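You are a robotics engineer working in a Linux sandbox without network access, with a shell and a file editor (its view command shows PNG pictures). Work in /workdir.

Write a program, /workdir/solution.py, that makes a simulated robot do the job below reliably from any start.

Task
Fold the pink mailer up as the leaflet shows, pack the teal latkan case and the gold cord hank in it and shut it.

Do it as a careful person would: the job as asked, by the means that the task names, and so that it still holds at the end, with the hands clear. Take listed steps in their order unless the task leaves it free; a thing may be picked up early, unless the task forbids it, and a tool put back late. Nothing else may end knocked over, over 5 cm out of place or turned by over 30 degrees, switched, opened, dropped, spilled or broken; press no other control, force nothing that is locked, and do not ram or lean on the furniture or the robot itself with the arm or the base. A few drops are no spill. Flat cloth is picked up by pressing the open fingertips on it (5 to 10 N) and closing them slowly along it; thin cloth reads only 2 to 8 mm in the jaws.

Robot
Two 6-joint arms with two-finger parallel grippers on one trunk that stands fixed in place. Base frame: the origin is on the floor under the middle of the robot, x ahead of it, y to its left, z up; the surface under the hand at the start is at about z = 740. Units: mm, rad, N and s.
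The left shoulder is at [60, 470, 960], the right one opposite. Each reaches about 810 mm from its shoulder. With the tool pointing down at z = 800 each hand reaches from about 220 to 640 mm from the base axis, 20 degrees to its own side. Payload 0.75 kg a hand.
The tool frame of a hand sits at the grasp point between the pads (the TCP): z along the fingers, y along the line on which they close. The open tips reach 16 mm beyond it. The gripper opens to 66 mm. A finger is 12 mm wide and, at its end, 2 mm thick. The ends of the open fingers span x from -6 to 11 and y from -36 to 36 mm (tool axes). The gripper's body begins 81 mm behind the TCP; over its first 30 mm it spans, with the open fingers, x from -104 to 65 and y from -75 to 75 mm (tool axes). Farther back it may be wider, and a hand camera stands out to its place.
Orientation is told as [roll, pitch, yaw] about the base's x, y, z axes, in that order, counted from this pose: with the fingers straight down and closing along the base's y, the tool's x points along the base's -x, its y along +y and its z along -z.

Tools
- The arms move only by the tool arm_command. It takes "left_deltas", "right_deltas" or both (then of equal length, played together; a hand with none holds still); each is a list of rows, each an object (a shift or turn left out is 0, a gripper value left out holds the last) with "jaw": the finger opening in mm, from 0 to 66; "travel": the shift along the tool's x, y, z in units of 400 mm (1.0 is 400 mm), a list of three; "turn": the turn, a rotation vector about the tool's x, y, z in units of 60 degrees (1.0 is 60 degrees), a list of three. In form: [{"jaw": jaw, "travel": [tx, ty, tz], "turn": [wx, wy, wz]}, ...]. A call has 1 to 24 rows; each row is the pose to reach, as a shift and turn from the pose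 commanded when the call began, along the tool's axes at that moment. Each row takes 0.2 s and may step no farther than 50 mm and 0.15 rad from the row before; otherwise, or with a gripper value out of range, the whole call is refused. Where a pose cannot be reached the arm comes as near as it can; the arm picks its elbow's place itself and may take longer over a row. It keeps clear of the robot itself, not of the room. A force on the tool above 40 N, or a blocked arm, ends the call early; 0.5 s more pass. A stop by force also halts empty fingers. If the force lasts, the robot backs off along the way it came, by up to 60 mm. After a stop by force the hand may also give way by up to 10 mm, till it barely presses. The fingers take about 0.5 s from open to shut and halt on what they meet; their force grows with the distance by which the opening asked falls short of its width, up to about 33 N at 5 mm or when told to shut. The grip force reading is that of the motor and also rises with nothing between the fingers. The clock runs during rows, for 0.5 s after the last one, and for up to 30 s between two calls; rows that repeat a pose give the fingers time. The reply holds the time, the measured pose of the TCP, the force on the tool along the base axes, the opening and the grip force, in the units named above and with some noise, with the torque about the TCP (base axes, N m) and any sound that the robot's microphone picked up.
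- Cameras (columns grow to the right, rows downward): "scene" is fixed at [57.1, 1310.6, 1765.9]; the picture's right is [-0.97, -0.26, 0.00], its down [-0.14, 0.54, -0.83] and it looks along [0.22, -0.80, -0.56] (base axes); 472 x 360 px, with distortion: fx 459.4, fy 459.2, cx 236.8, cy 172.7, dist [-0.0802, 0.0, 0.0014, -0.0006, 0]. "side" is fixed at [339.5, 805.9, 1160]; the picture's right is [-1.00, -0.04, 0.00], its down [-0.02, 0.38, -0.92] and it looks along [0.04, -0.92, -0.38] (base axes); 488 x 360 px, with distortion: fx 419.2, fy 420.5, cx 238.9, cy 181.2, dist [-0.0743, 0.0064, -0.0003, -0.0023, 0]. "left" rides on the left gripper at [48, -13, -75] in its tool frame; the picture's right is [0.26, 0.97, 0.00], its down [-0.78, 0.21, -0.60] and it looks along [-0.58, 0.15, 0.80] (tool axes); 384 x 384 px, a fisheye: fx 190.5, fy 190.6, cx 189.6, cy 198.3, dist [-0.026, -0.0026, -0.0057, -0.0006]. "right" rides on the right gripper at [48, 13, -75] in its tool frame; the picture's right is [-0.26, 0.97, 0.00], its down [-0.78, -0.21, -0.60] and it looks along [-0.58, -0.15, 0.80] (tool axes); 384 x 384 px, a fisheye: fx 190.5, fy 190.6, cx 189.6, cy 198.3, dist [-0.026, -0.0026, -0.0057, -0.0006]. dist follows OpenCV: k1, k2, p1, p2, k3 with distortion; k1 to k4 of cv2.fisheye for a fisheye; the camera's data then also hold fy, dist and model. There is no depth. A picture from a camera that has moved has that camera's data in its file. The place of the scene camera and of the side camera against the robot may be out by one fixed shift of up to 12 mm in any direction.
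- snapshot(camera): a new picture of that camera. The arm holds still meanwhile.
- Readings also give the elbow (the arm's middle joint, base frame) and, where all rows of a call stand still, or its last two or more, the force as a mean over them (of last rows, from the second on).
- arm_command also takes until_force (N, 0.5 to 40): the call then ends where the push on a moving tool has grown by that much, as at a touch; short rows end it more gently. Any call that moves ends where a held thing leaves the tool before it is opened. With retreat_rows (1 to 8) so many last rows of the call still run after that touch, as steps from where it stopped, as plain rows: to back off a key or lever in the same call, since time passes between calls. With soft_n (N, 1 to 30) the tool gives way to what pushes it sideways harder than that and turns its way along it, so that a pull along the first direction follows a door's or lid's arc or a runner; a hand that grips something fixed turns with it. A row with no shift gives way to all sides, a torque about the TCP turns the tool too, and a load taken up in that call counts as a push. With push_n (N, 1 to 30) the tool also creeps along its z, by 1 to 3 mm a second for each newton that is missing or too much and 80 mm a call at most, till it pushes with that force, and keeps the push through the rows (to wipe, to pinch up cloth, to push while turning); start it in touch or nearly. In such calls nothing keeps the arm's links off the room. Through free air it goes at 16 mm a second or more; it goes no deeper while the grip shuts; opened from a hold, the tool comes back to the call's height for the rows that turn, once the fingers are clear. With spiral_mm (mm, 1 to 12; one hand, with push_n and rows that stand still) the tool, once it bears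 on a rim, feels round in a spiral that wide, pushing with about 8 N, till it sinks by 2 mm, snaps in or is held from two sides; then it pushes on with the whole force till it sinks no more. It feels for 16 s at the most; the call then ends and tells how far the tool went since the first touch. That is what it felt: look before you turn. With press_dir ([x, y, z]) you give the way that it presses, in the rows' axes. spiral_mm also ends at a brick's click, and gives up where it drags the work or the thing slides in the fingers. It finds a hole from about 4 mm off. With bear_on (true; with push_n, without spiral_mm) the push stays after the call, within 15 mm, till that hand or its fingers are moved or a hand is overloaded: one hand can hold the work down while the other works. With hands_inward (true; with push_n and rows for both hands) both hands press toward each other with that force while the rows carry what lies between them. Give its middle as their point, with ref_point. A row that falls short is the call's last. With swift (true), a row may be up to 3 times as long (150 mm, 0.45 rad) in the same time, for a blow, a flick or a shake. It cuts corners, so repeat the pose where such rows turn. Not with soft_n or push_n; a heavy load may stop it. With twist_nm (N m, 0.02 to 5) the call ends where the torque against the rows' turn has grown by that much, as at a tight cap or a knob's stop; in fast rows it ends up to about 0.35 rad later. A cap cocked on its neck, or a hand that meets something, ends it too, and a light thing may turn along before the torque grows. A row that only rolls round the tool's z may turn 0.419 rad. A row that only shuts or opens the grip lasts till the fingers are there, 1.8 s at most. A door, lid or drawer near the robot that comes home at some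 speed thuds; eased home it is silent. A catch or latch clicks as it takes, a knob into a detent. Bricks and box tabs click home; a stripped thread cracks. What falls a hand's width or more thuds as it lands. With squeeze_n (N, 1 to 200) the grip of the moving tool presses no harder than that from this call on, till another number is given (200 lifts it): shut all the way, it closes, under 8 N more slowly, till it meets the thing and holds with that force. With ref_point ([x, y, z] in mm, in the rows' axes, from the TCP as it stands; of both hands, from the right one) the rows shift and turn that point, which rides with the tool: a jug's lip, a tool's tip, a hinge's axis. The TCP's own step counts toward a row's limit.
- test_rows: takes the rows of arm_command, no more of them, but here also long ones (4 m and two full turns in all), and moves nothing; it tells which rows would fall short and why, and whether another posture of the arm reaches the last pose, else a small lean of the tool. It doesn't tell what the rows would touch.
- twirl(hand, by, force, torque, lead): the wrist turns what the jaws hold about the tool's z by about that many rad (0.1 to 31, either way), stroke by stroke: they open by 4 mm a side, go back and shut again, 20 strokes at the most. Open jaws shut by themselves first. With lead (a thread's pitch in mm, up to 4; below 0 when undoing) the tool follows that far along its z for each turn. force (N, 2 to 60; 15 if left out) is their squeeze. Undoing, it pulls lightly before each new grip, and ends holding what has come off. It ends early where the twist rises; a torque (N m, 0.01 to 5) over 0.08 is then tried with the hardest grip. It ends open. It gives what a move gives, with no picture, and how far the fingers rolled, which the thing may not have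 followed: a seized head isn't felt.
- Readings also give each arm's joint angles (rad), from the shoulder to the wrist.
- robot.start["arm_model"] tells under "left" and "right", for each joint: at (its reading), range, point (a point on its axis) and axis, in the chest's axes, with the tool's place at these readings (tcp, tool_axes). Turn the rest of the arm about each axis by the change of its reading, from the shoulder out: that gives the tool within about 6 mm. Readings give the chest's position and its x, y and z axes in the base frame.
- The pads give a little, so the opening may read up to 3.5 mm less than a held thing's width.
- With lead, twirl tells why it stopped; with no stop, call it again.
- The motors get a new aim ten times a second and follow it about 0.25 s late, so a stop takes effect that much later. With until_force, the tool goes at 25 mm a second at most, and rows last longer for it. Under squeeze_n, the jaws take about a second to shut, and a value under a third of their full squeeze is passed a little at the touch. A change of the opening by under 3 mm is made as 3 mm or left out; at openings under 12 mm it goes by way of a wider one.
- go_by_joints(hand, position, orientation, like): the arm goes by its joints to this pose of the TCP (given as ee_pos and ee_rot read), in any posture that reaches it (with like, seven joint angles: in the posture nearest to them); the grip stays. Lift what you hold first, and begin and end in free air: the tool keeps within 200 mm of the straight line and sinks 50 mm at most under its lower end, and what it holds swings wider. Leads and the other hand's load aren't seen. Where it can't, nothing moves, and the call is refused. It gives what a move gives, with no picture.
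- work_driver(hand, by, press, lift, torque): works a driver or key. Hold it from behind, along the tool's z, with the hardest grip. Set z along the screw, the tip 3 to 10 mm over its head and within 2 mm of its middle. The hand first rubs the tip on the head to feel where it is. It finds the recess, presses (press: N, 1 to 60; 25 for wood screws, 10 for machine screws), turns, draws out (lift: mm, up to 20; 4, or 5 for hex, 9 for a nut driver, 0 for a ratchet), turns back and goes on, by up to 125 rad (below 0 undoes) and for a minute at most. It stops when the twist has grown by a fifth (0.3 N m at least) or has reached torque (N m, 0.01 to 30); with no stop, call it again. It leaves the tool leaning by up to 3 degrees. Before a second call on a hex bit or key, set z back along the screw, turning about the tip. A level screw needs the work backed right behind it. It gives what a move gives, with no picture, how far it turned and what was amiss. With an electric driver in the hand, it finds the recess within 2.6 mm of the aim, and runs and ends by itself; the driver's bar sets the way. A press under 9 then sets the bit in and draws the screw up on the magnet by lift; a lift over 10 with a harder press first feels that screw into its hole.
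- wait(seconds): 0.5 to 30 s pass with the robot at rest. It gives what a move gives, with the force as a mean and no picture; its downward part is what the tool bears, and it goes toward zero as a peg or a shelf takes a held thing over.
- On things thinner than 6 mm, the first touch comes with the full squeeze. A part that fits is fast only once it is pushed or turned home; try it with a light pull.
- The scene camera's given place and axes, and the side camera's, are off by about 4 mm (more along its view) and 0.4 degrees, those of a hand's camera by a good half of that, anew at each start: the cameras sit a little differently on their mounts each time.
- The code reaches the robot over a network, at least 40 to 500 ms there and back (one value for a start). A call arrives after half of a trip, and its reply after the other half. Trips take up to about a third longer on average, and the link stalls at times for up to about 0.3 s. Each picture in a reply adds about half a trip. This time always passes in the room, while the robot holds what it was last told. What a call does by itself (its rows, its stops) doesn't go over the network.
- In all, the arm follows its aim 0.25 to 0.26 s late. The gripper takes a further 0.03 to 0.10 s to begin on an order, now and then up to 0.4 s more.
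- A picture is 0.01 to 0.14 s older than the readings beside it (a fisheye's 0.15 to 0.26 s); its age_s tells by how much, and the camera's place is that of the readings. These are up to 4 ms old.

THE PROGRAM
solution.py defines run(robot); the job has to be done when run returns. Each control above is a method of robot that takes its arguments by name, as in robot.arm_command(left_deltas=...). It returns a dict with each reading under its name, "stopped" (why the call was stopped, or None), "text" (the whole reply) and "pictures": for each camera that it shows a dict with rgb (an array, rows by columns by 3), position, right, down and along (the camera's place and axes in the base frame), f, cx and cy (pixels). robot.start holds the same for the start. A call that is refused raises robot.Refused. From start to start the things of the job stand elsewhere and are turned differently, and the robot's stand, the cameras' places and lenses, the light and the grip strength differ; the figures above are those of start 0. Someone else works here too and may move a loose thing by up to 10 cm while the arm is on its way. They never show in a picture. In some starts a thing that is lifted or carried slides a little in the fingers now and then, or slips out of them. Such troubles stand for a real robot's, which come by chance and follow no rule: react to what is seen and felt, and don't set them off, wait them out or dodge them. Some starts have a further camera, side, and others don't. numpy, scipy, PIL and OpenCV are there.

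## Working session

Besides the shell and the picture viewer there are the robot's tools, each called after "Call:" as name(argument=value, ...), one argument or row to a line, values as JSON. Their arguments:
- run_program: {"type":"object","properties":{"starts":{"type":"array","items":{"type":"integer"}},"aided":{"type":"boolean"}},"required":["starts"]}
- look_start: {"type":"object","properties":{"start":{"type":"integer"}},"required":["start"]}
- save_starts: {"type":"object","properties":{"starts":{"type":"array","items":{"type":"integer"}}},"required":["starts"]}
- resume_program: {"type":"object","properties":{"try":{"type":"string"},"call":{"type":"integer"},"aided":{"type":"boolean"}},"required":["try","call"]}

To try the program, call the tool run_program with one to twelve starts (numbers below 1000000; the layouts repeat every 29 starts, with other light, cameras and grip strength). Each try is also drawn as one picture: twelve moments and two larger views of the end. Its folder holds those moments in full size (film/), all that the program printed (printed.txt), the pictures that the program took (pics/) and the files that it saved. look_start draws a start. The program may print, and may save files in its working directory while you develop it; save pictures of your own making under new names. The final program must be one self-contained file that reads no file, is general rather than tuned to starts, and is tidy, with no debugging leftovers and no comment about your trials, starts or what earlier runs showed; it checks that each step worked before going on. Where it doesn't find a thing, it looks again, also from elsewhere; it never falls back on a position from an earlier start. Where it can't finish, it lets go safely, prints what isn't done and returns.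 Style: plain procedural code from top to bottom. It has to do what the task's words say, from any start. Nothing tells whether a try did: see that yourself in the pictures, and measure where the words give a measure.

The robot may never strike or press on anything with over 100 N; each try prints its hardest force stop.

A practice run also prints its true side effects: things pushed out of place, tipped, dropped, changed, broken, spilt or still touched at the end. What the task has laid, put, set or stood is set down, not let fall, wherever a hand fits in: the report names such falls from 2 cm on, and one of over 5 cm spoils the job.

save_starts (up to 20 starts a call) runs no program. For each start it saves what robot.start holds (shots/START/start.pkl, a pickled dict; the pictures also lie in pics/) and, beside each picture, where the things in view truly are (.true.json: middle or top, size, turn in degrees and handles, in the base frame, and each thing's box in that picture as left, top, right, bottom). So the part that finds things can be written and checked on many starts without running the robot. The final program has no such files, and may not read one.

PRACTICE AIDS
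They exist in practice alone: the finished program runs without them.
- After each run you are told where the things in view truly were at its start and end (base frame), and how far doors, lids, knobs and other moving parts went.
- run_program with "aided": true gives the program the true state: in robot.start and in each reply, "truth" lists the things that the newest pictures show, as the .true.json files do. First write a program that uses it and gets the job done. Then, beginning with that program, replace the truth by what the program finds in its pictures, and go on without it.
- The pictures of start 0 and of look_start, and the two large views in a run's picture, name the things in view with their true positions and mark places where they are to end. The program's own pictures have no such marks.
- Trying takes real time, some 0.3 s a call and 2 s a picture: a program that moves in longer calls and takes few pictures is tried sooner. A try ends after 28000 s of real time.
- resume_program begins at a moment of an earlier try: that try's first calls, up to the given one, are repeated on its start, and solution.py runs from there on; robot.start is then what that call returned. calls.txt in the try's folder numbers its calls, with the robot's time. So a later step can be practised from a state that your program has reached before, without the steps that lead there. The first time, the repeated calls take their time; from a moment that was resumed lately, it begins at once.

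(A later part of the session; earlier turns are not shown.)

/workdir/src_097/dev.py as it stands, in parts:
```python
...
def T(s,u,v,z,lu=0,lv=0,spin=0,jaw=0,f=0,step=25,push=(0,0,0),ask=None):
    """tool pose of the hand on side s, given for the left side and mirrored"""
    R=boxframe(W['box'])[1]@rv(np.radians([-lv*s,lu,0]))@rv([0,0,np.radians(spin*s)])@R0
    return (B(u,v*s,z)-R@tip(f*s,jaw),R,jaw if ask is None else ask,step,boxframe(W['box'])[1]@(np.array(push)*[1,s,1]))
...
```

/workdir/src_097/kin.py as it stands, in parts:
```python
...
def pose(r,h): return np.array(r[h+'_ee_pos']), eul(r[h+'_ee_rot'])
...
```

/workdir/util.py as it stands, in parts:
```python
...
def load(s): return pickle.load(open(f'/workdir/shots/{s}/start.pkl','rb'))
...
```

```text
truly, parts that move: pink mailer right wall top turns from 90 (shut) to 0 (open) degrees: 0 at the start, 0 to 117.2 on the way, 85.7 at the end; pink mailer right outer wall turns from 90 (shut) to 0 (open) degrees: -0 at the start, -1.2 to 90.4 on the way, 89.6 at the end; pink mailer right front ear turns from 90 (shut) to 0 (open) degrees: -0 at the start, -4.3 to 147.5 on the way, 89.5 at the end; pink mailer right inner wall turns from 90 (shut) to 0 (open) degrees: 0 at the start, 0 to 108.9 on the way, 93.7 at the end; pink mailer right back ear turns from 90 (shut) to 0 (open) degrees: 0 at the start, 0 to 172 on the way, 89.5 at the end; pink mailer front wall turns from 90 (shut) to 0 (open) degrees: 0 at the start, 0 to 136.9 on the way, 89.2 at the end; pink mailer back wall turns from 90 (shut) to 0 (open) degrees: -0 at the start, -0 to 91.2 on the way, 91.2 at the end; pink mailer right lid wing turns from 90 (shut) to 0 (open) degrees: 0 at the start, 0 to 155.7 on the way, 92.9 at the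 end
DONE 541 2 1651

start 27: the program ran to its end; ended at 1091 s after 515 calls; force stops 0; side effects: none; picture: runs/100_start27/film.png
truly, at the start (base frame, mm): pink mailer middle [380.0, -84.0, 741.0], turned -116.0 degrees; teal latkan case middle [398.0, 293.0, 749.0], turned -125.0 degrees; pink mailer inside top [383.0, -86.0, 743.0], turned -116.0 degrees; gold cord hank middle [360.0, -389.0, 748.0], turned 15.0 degrees; pink mailer right back ear middle [407.0, -225.0, 741.0], turned to 0.0 degrees (shut 90.0, open 0.0); pink mailer right outer wall middle [325.0, -196.0, 741.0], turned to -0.0 degrees (shut 90.0, open 0.0); pink mailer left front ear middle [353.0, 58.0, 741.0], turned to -0.0 degrees (shut 90.0, open 0.0); pink mailer right lid wing middle [490.0, -255.0, 741.0], turned to 0.0 degrees (shut 90.0, open 0.0); pink mailer right wall top middle [309.0, -227.0, 741.0], turned to 0.0 degrees (shut 90.0, open 0.0); pink mailer back wall middle [459.0, -123.0, 741.0], turned to -0.0 degrees (shut 90.0, open 0.0); pink mailer right inner wall middle [294.0, -258.0, 741.0], turned to 0.0 degrees (shut 90.0, open 0.0); pink mailer left outer wall middle [435.0, 28.0, 741.0], turned to -0.0 degrees (shut 90.0, open 0.0); pink mailer left wall top middle [450.0, 60.0, 741.0], turned to 0.0 degrees (shut 90.0, open 0.0); pink mailer lid middle [536.0, -161.0, 741.0], turned to -0.0 degrees (shut 90.0, open 0.0); pink mailer left inner wall middle [465.0, 90.0, 741.0], turned to 0.0 degrees (shut 90.0, open 0.0); pink mailer front wall middle [301.0, -45.0, 741.0], turned to 0.0 degrees (shut 90.0, open 0.0)
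truly, at the end (base frame, mm): pink mailer middle [359.0, 0.0, 741.0], turned -90.0 degrees; teal latkan case middle [386.0, 4.0, 752.0], turned -180.0 degrees; pink mailer inside top [363.0, 0.0, 743.0], turned -90.0 degrees; gold cord hank middle [378.0, -1.0, 769.0], turned 1.0 degrees; pink mailer left wall top middle [359.0, 91.0, 804.0], turned to 93.3 degrees (shut 90.0, open 0.0); pink mailer left outer wall middle [359.0, 94.0, 773.0], turned to 89.6 degrees (shut 90.0, open 0.0); pink mailer left lid wing middle [360.0, 83.0, 779.0], turned to 88.1 degrees (shut 90.0, open 0.0); pink mailer left back ear middle [390.0, 90.0, 771.0], turned to 89.5 degrees (shut 90.0, open 0.0); pink mailer left inner wall middle [359.0, 87.0, 773.0], turned to 87.0 degrees (shut 90.0, open 0.0); pink mailer left front ear middle [327.0, 91.0, 772.0], turned to 89.5 degrees (shut 90.0, open 0.0); pink mailer right wall top middle [358.0, -90.0, 805.0], turned to 88.6 degrees (shut 90.0, open 0.0); pink mailer right lid wing middle [359.0, -80.0, 779.0], turned to 93.4 degrees (shut 90.0, open 0.0); pink mailer right outer wall middle [358.0, -93.0, 773.0], turned to 89.6 degrees (shut 90.0, open 0.0); pink mailer right inner wall middle [358.0, -86.0, 774.0], turned to 90.8 degrees (shut 90.0, open 0.0); pink mailer right back ear middle [389.0, -90.0, 771.0], turned to 89.5 degrees (shut 90.0, open 0.0); pink mailer right front ear middle [326.0, -89.0, 772.0], turned to 89.5 degrees (shut 90.0, open 0.0)
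truly, parts that move: pink mailer right back ear turns from 90 (shut) to 0 (open) degrees: 0 at the start, 0 to 172 on the way, 89.5 at the end; pink mailer right outer wall turns from 90 (shut) to 0 (open) degrees: -0 at the start, -0 to 90.4 on the way, 89.6 at the end; pink mailer left front ear turns from 90 (shut) to 0 (open) degrees: -0 at the start, -14.8 to 147.8 on the way, 89.5 at the end; pink mailer right lid wing turns from 90 (shut) to 0 (open) degrees: 0 at the start, -0.3 to 156.6 on the way, 93.4 at the end; pink mailer right wall top turns from 90 (shut) to 0 (open) degrees: 0 at the start, -0.8 to 130.7 on the way, 88.6 at the end; pink mailer back wall turns from 90 (shut) to 0 (open) degrees: -0 at the start, -0 to 91.2 on the way, 91.2 at the end; pink mailer right inner wall turns from 90 (shut) to 0 (open) degrees: 0 at the start, -8.9 to 109.9 on the way, 90.8 at the end; pink mailer left outer wall turns from 90 (shut) to 0 (open) degrees: -0 at the start, -0 to 90.4 on the way, 89.6 at the end
DONE 515 2 1592
```

```bash
cd /workdir; cp -r src src_100; for d in runs/100_start*; do echo $d $(grep -E "low view" $d/log.txt | sed -E 's/(\.[0-9])[0-9]+/\1/g' | tr '\n' ' ') $(python3 - <<E
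import pickle,glob
n=max(int(f.split('/')[-1][:-4]) for f in glob.glob('$d/st/*.pkl'))
t=pickle.load(open(f'$d/st/{n}.pkl','rb'))['tang']; print('true',t['lid'],t['tuck'])
E
); done; grep -hE "TROUBLE|^STOPPED" runs/100_start*/log.txt | grep -v "left the tool" | cut -c1-150; grep -E "STAGE.* [1-9]$" runs/100_start*/log.txt | cut -c6-
```

```text
runs/100_start0 low view 86.8 92.6 true 91.4 88.1
runs/100_start1 low view 89.0 90.8 true 90.2 89.4
runs/100_start16 low view 88.5 90.7 true 91.2 88.4
runs/100_start20 low view 87.6 92.4 true 91.2 88.4
runs/100_start21 low view 86.8 92.3 true 91.2 88.4
runs/100_start22 low view 87.0 92.6 true 91.2 88.4
runs/100_start23 low view 89.9 92.4 true 91.2 88.4
runs/100_start24 low view 89.3 92.0 true 91.2 88.4
runs/100_start25 low view 90.3 92.4 true 91.2 88.4
runs/100_start26 low view 85.7 92.3 true 91.1 88.5
runs/100_start27 low view 88.6 90.4 true 91.0 88.6
runs/100_start5 low view 88.3 93.3 true 91.2 88.4
STOPPED stopped in row 2 (right hand): the force on the tool passed its limit 
TROUBLE the gold cord hank is in the way stopped in row 2 (right hand): the force on the tool passed its limit at 52 N (the readings are from after th
STOPPED stopped in row 9 (right hand): the force on the tool passed its limit 
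TROUBLE the gold cord hank is not packed stopped in row 9 (right hand): the force on the tool passed its limit at 43 N (the readings are from after th
100_start0/log.txt:STAGE the teal latkan case is in the way 1
100_start0/log.txt:STAGE the front wall is not lifted 1
100_start0/log.txt:STAGE the front wall is not lifted 2
100_start1/log.txt:STAGE the gold cord hank is in the way 1
100_start16/log.txt:STAGE the teal latkan case is in the way 1
100_start16/log.txt:STAGE the front wall is not lifted 1
100_start20/log.txt:STAGE the gold cord hank is in the way 1
100_start20/log.txt:STAGE the gold cord hank is in the way 2
100_start21/log.txt:STAGE the teal latkan case is in the way 1
100_start21/log.txt:STAGE the front wall is not up 1
100_start22/log.txt:STAGE the gold cord hank is in the way 1
100_start22/log.txt:STAGE the front wall is not lifted 1
100_start22/log.txt:STAGE the gold cord hank is not packed 1
100_start23/log.txt:STAGE the gold cord hank is in the way 1
100_start24/log.txt:STAGE the gold cord hank is in the way 1
100_start25/log.txt:STAGE the gold cord hank is in the way 1
100_start26/log.txt:STAGE the teal latkan case is in the way 1
100_start26/log.txt:STAGE the front wall is not lifted 1
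100_start27/log.txt:STAGE the teal latkan case is in the way 1
```

```bash
cd /workdir; grep -h "in hand" runs/100_start{0,1,5,16,20,21}/log.txt | cut -c1-100
```

```text
  in hand [[ 0.6 -2.5  1.5]] [ 3.7 -3.7 13.8]
  in hand [[ 0.5 -3.   1.5]] [ 0.8 -6.1 12.5]
  in hand [[ 0.5 -5.   2. ]] [-5.5 -6.  10.6]
  in hand [[ 0.6 -1.5 -1. ]] [  0.6 -10.5  10.7]
  in hand [[ 0.7 -2.  -1. ]] [10.8  1.4  7. ]
  in hand [[ 0.4 -0.5  0. ]] [-0.3  1.  11.4]
  in hand [[ 0.4 -1.   1. ]] [-1.7  3.9 13.2]
  in hand [[ 0.3 -2.   1.5]] [ 8.1  5.9 14.8]
  in hand [[ 0.2  0.  -0. ]] [-2.8  2.2 11.5]
  in hand [[0.2 0.5 0.5]] [ 1.2 -5.  15.1]
  in hand [[ 0.6 -2.   1.5]] [ 0.1 -4.3 11.7]
  in hand [[ 0.6 -3.5  2. ]] [-1.6  0.6 10.4]
  in hand [[ 0.4 -2.  -0.5]] [ 2.9 -9.9  8.2]
  in hand [[ 0.3 -2.5  0. ]] [ 7.3 -0.6 10.3]
  in hand [[ 0.4 -4.5  1.3]] [-1.4  2.6 13.6]
  in hand [[ 0.5 -0.5  1.5]] [ 0.3 -0.9 12.5]
  in hand [[ 0.6 -2.5  2. ]] [ 1.6 -0.7 13.2]
  in hand [[ 0.3 -3.   0. ]] [-0.8 -2.2 12.6]
  in hand [[ 0.5 -4.  -0.5]] [ 2.2  0.5 13.2]
  in hand [[ 0.4 -6.5 -0.5]] [-3.5 -7.  11.4]
  in hand [[ 0.6 -2.   1.5]] [0.8 0.3 9.7]
  in hand [[ 0.6 -2.5  2. ]] [ 3.9  5.3 11.5]
  in hand [[ 0.3 -2.   0.5]] [-5.5 -0.7 10.8]
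  in hand [[ 0.3 -3.   0.5]] [ 1.3 -6.7 13.7]
  in hand [[ 0.3 -2.   1.5]] [ 1.3  4.3 11.6]
  in hand [[ 0.3 -0.5  1. ]] [ 4.   2.5 15.1]
  in hand [[ 0.2 -1.5  2. ]] [ 4.3  1.1 16.7]
  in hand [[ 0.3 -2.   0. ]] [ 1.7 -0.1 11. ]
  in hand [[ 0.3 -3.   0. ]] [-0.3 -0.3 14.1]
```

```bash
cd /workdir; grep -n -B14 -A14 "^TROUBLE" runs/100_start20/log.txt | grep -v "near at" | cut -c1-200; echo ======; grep -n -B16 -A16 "^TROUBLE" runs/100_start22/log.txt | grep -v "near at"| cut -c1-200
```

```text
3-delta [-4.8 -1.6 -0.2]
4-
5-STAGE the teal latkan case is in the way 0
6-blob [[  0.1 421.3 374.6 127.5  48.3 127.9]]
7-
8-STAGE the gold cord hank is in the way 0
9-blob [[   0.2  320.5 -226.   180.    44.    75. ]]
10-blob [[   0.3  319.  -226.   180.    43.    75. ]]
11-blob [[   0.3  318.7 -226.2    1.    43.8   76.1]]
12-blob [[   0.3  319.  -225.   180.    43.    75. ]]
13-#31 gripped: r tip[ -47.4 -304.3   14.3] e[8.1 1.2 9.4] F[ 1.4 -2.1 22.5] j0.0 box(306,85,14.0)  
14-blob [[   0.3  342.6 -266.4  170.5   45.5   77.6]]
15-blob [[   0.3  336.3 -266.   169.8   45.6   77.7]]
16-STOPPED stopped in row 2 (right hand): the force on the tool passed its limit 
17:TROUBLE the gold cord hank is in the way stopped in row 2 (right hand): the force on the tool passed its limit at 52 N (the readings are from after the stop); the commanded pose is now the measured
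18-  see#47 fit 1.03 [-0.   0.2 -0.1] 
19-
20-STAGE the gold cord hank is in the way 1
21-blob [[   0.3  337.  -267.7  169.4   43.8   75.7]]
22-blob [[   0.3  336.8 -268.1  169.9   43.6   75.5]]
23-blob [[   0.3  337.5 -266.2  169.8   43.8   75.7]]
24-#58 gripped: r tip[ -50.8 -352.5    1.7] e[-1.6 -4.1 -3.3] F[-1.2  0.1  5.1] j45.3 box(306,85,14.0)   [32: right hand out of reach, approached as far as the arm can: row 1 (row 1: the arm can't tak
25-  in hand [[ 0.4 -6.5 -0.5]] [-3.5 -7.  11.4]
26-#62 moved: r tip[ -57.2 -402.3    4.1] e[ 1.4 -0.5 -0.8] F[0.  1.  1.4] j45.3 box(306,85,14.0)  
27-
28-STAGE the gold cord hank is in the way 2
29-blob [[   0.4  346.5 -321.    90.    43.    74. ]]
30-  see#70 fit 1.03 [-0.2 -0.1 -0.1] 
31-
======
242-{'centre': [383.0, 4.0, 761.0], 'tilt': 22, 'foot_top_z': [744.0, 779.0]}
243-
245-#419 packed: box(360,5,-4.0)  
246-  see#423 fit 0.94 [ 0.4 -0.2 -0. ] topR=84+5 innerR=95-4
247-packed? [[ 0.1 21.6  4.5]]
248-packed? [[   0.6   19.8 -306.2]]
249-
250-STAGE the gold cord hank is not packed 0
251-packed? [[   0.6   19.8 -306.2]]
252-#425 rim: l tip[-28.8  87.9  54. ] e[ 2.1 -2.1 -0. ] F[-1.4  2.9  0.3] j8.6 box(360,4,-4.0)  
253-#426 shifted: l tip[-32.2  89.7  53.7] e[-1.1 -0.3 -0.3] F[-3.3  3.7  1.7] j8.8 box(372,6,0.4)  
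254-  see#431 fit 0.89 [ 2.  -0.2  0.2] topR=84+5 innerR=95-4
255-blob [[   0.3  356.  -320.5   90.    44.    75. ]]
256-blob [[   0.2  356.  -319.5   90.    44.    75. ]]
257-STOPPED stopped in row 9 (right hand): the force on the tool passed its limit 
258:TROUBLE the gold cord hank is not packed stopped in row 9 (right hand): the force on the tool passed its limit at 43 N (the readings are from after the stop); the commanded pose is now the measure
259-  see#447 fit 1.00 [2.3 0.5 0.4] topR=84+5 innerR=95-4
260-packed? [[   0.3    3.7 -351.1]]
261-
262-STAGE the gold cord hank is not packed 1
263-packed? [[   0.3    3.7 -351.1]]
264-blob [[   0.3  376.1 -367.4   86.6   44.3   75.7]]
265-blob [[   0.3  375.5 -367.4   86.4   44.2   76.1]]
266-#456 gripped: r tip[   4.8 -373.     5.5] e[-4.  -1.5  0.5] F[-1.  -2.4  3.7] j45.2 box(372,6,0.4)  
267-  in hand [[ 0.2 -4.   1. ]] [-9.1  2.4 13.9]
268-  in hand [[ 0.4 -3.5  0.5]] [-3.7 -5.4 15.8]
269-#463 above: r tip[-32.6  -1.3 144.7] e[-3.5 -1.2 -0.3] F[-2.2 -5.  -0.6] j45.2 box(371,6,0.0)  
270-#464 down: r tip[13.1 -5.7 38.5] e[-1.9 -2.2 -0.3] F[-2.2 -4.5  1.1] j45.2 box(372,6,0.4)  
271-{'centre': [385.0, 5.0, 781.0], 'tilt': 22, 'foot_top_z': [764.0, 797.0]}
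272-#467 packed: box(370,6,1.0)  
273-  see#471 fit 0.97 [ 0.8  0.3 -0.5] topR=84+5 innerR=95-4
274-packed? [[ 0.3 15.  -0.3]]
```

```bash
cd /workdir; sed -n 28,44p runs/100_start20/calls.txt | cut -c1-220; grep -n "#58" runs/100_start20/log.txt | cut -c100-700; echo; sed -n 432,442p runs/100_start22/calls.txt | cut -c1-220
```

```text
28 31.7 s wait
29 31.8 s snapshot
30 34.3 s arm_command
31 40.9 s arm_command
32 42.9 s arm_command
33 46.8 s arm_command
34 47.8 s wait
35 47.9 s snapshot
36 51.6 s arm_command
37 52.7 s wait
38 52.7 s snapshot
39 53.8 s arm_command
40 57.5 s arm_command
41 60.3 s arm_command
42 64.3 s arm_command
43 65.0 s arm_command
44 66.2 s arm_command
.0)   [32: right hand out of reach, approached as far as the arm can: row 1 (row 1: the arm can't take that pose from this posture; short by 0.0 mm and 0.052 rad]

432 962.0 s arm_command
433 964.3 s arm_command
434 965.6 s wait
435 966.0 s snapshot
436 967.8 s arm_command
437 969.1 s wait
438 969.4 s snapshot
439 973.3 s arm_command
440 977.0 s arm_command
441 978.2 s arm_command
442 980.9 s arm_command
```

```bash
cd /workdir; cat > jq.py <<'E'
import sys,pickle; sys.path.insert(0,'/workdir/src')
from dev import *
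np.set_printoptions(precision=2)
d,h=sys.argv[1],sys.argv[2]
for n in range(int(sys.argv[3]),int(sys.argv[4])+1):
    w=pickle.load(open(f'runs/{d}/st/{n}.pkl','rb')); r=w['read']
    print(n,np.array(r[h+'_joint angles'])[J6],'cmd',w[h]['q'],np.array(r[h+'_ee_pos']).round(),np.array(r[h+'_force']).round(),r[h+'_grip_width'])
print(w[h]['rng'].T)
E
python3 jq.py 100_start20 right 27 41; python3 jq.py 100_start22 right 438 441 | head -4;  python3 - <<'E'
import pickle
for n in (30,31,32,33,36,39): print(n,pickle.load(open(f'/workdir/runs/100_start20/st/{n}.pkl','rb'))['read']['text'][:420].split('left_ee')[0].replace('\n',' | '))
E
```

```text
27 [ 0.81  0.24  1.95 -0.02  0.93 -0.74] cmd [ 0.81  0.23  1.95 -0.02  0.93 -0.74] [ 323. -196.  866.] [1. 0. 2.] 66.0
28 [ 0.81  0.24  1.95 -0.02  0.93 -0.74] cmd [ 0.81  0.23  1.95 -0.02  0.93 -0.74] [ 323. -196.  865.] [0. 1. 3.] 66.0
29 [ 0.81  0.24  1.95 -0.02  0.93 -0.74] cmd [ 0.81  0.23  1.95 -0.02  0.93 -0.74] [ 323. -196.  865.] [0. 1. 3.] 66.0
30 [ 0.77  0.42  2.08 -0.02  0.6  -0.75] cmd [ 0.77  0.45  2.07 -0.02  0.59 -0.76] [ 325. -216.  770.] [-9. -7. 27.] 64.9
31 [ 0.76  0.42  2.07 -0.02  0.58 -0.77] cmd [ 0.77  0.45  2.07 -0.02  0.59 -0.76] [ 332. -214.  771.] [ 1. -2. 22.] 0.0
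32 [ 0.76  0.42  2.07 -0.03  0.58 -0.76] cmd [ 0.77  0.2   2.   -0.02  0.91 -0.76] [ 332. -215.  772.] [-2. -1. -0.] 66.0
33 [ 0.69  0.38  1.99 -0.02  0.73  0.72] cmd [ 0.69  0.18  1.79 -0.02  1.13  0.73] [ 357. -227.  802.] [-1. -1. -1.] 66.0
34 [ 0.69  0.38  1.99 -0.02  0.73  0.73] cmd [ 0.69  0.18  1.79 -0.02  1.13  0.73] [ 358. -227.  803.] [-1. -1. -2.] 66.0
35 [ 0.69  0.38  1.99 -0.02  0.73  0.73] cmd [ 0.69  0.18  1.79 -0.02  1.13  0.73] [ 358. -227.  803.] [-1. -1. -2.] 66.0
36 [ 0.7   0.47  2.05 -0.01  0.53 -0.65] cmd [ 0.69  0.23  1.95 -0.02  0.93 -0.68] [ 351. -223.  757.] [-2.  7. 29.] 66.0
37 [ 0.7   0.47  2.05 -0.01  0.53 -0.65] cmd [ 0.69  0.23  1.95 -0.02  0.93 -0.68] [ 351. -223.  757.] [-2.  7. 30.] 66.0
38 [ 0.7   0.47  2.05 -0.01  0.53 -0.65] cmd [ 0.69  0.23  1.95 -0.02  0.93 -0.68] [ 351. -223.  757.] [-2.  7. 30.] 66.0
39 [ 0.7   0.47  2.05 -0.    0.53 -0.66] cmd [ 0.65  0.42  2.12 -0.02  0.56 -0.7 ] [ 351. -223.  758.] [-3. -1. 11.] 66.0
40 [ 0.7   0.06  1.86 -0.02  1.13 -0.65] cmd [ 0.7   0.06  1.85 -0.01  1.14 -0.65] [ 351. -229.  955.] [-0.  1. -2.] 66.0
41 [ 0.7   0.06  1.85 -0.02  1.14 -0.65] cmd [ 0.7   0.06  1.85 -0.01  1.14 -0.65] [ 351. -229.  957.] [ 0.  0. -3.] 66.0
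[[-3.05 -1.82  0.03 -3.05 -1.83 -3.05]
 [ 3.05  1.22  3.11  3.05  2.2   3.05]]
438 [ 0.46  0.18  2.03 -0.02  0.89  0.48] cmd [ 0.45  0.18  2.03 -0.02  0.88  0.47] [ 385. -314.  866.] [-0.  0.  2.] 66.0
439 [ 0.48  0.37  2.17 -0.03  0.56  0.51] cmd [ 0.48  0.4   2.17 -0.02  0.53  0.5 ] [ 366. -314.  772.] [1. 2. 6.] 66.0
440 [ 0.48 -0.02  1.94 -0.02  1.18  0.5 ] cmd [ 0.48 -0.02  1.95 -0.02  1.16  0.51] [ 366. -313.  958.] [-1.  0. -2.] 66.0
441 [ 0.48 -0.02  1.94 -0.02  1.18  0.5 ] cmd [ 0.48 -0.02  1.95 -0.02  1.16  0.51] [ 366. -314.  959.] [ 0. -0. -3.] 66.0
30 t: 34.3 | 
31 t: 40.9 | 
32 t: 42.9 | 
33 t: 46.8 | 
36 t: 51.6 | 
39 t: 53.8 | 
```

```bash
cd /workdir; ls runs/100_start20; python3 - <<'E'
import pickle
for n in (30,31,32,33):
    r=pickle.load(open(f'/workdir/runs/100_start20/st/{n}.pkl','rb'))['read']
    print(n,r['stopped'],[l for l in r['text'].split('\n') if not l.startswith(('left_','right_','chest'))], r['right_ee_rot'])
print(r.keys())
E
grep -l -E "out of reach|short by" runs/09[5-9]*/log.txt runs/100*/log.txt
```

```text
calls.txt
film
film.png
log.txt
pics
printed.txt
shots
solution.py
st
30 None ['t: 34.3', "left joints allow a turn about the tool's z of: [3.491, -2.618]", "right joints allow a turn about the tool's z of: [3.84, -2.269]"] [-0.042, -0.026, 1.537]
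31 None ['t: 40.9', "left joints allow a turn about the tool's z of: [3.491, -2.618]", "right joints allow a turn about the tool's z of: [3.84, -2.269]"] [-0.061, -0.045, 1.55]
32 None ['t: 42.9', "right hand out of reach, approached as far as the arm can: row 1 (row 1: the arm can't take that pose from this posture; short by 0.0 mm and 0.052 rad)", "left joints allow a turn about the tool's z of: [3.491, -2.618]", "right joints allow a turn about the tool's z of: [3.84, -2.269]"] [-0.063, -0.042, 1.548]
33 None ['t: 46.8', "left joints allow a turn about the tool's z of: [3.491, -2.618]", "right joints allow a turn about the tool's z of: [2.269, -3.665]"] [0.019, -0.038, -0.024]
dict_keys(['stopped', 'text', 't', 'left_ee_pos', 'left_ee_rot', 'left_force', 'left_moment', 'left_grip_width', 'left_finger_force', 'left_joint angles', 'left_elbow', 'right_ee_pos', 'right_ee_rot', 'right_force', 'right_moment', 'right_grip_width', 'right_finger_force', 'right_joint angles', 'right_elbow', "left joints allow a turn about the tool's z of", "right joints allow a turn about the tool's z of", 'chest position', 'chest axes', 'truth', 'pictures'])
runs/095_start2/log.txt
runs/097_start16/log.txt
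runs/100_start20/log.txt
```

```bash
cd /workdir; grep -ohE "\[[0-9]+: [^]]*(out of reach|short by)[^]]*" runs/095_start2/log.txt runs/097_start16/log.txt | cut -c1-200; python3 - <<'E'
import sys,pickle; sys.path.insert(0,'/workdir/src')
from dev import *
np.set_printoptions(precision=3)
L=lambda n:pickle.load(open(f'/workdir/runs/100_start20/st/{n}.pkl','rb'))
h='right'
w31,w32,w34=L(31),L(32),L(34)
p0,Ra=w32[h]['cmd']; p1,Rb=w34[h]['cmd']; dp=Ra.T@(p1-p0); dR=Ra.T@Rb
a=w34[h]; qm=np.array(w34['read'][h+'_joint angles'])[J6]
for name,(p,R) in (('row',w31[h]['cmd']),('meas',pose(w32['read'],h)),('meas-sag',fk(a,np.array(w32['read'][h+'_joint angles'])[J6]-SAG))):
    q,e=ik(a,p+R@dp,R@dR,qm); print(name,qm-q-SAG)
for n in (20,23,26,28,45,49,52,55): w=L(n); qm=np.array(w['read'][h+'_joint angles'])[J6]; print(n,qm-ik(a,*w[h]['cmd'],qm)[0]-SAG)
E
```

```text
[409: right hand out of reach, approached as far as the arm can: row 1 (row 1: the arm can't take that pose from this posture; short by 0.0 mm and 0.052 rad
[476: left hand out of reach, approached as far as the arm can: row 14 (row 14: the arm would meet the robot's body; short by 4.0 mm and 0.035 rad)
row [ 0.003 -0.024  0.062 -0.004 -0.081 -0.009]
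meas [ 0.009  0.004  0.064  0.001 -0.075 -0.005]
meas-sag [ 0.009  0.022  0.071 -0.002 -0.076 -0.004]
20 [ 0.003 -0.013  0.008 -0.005 -0.01   0.004]
23 [-0.009  0.014 -0.008 -0.     0.007 -0.01 ]
26 [-0.009  0.013 -0.008 -0.     0.007 -0.009]
28 [-0.002 -0.011 -0.013 -0.002  0.008  0.008]
45 [-0.004 -0.006 -0.002  0.001 -0.    -0.001]
49 [ 0.    -0.01   0.006  0.004 -0.007  0.004]
52 [-0.007  0.028 -0.011 -0.     0.007 -0.003]
55 [-0.    -0.007 -0.007 -0.004 -0.001  0.012]
```

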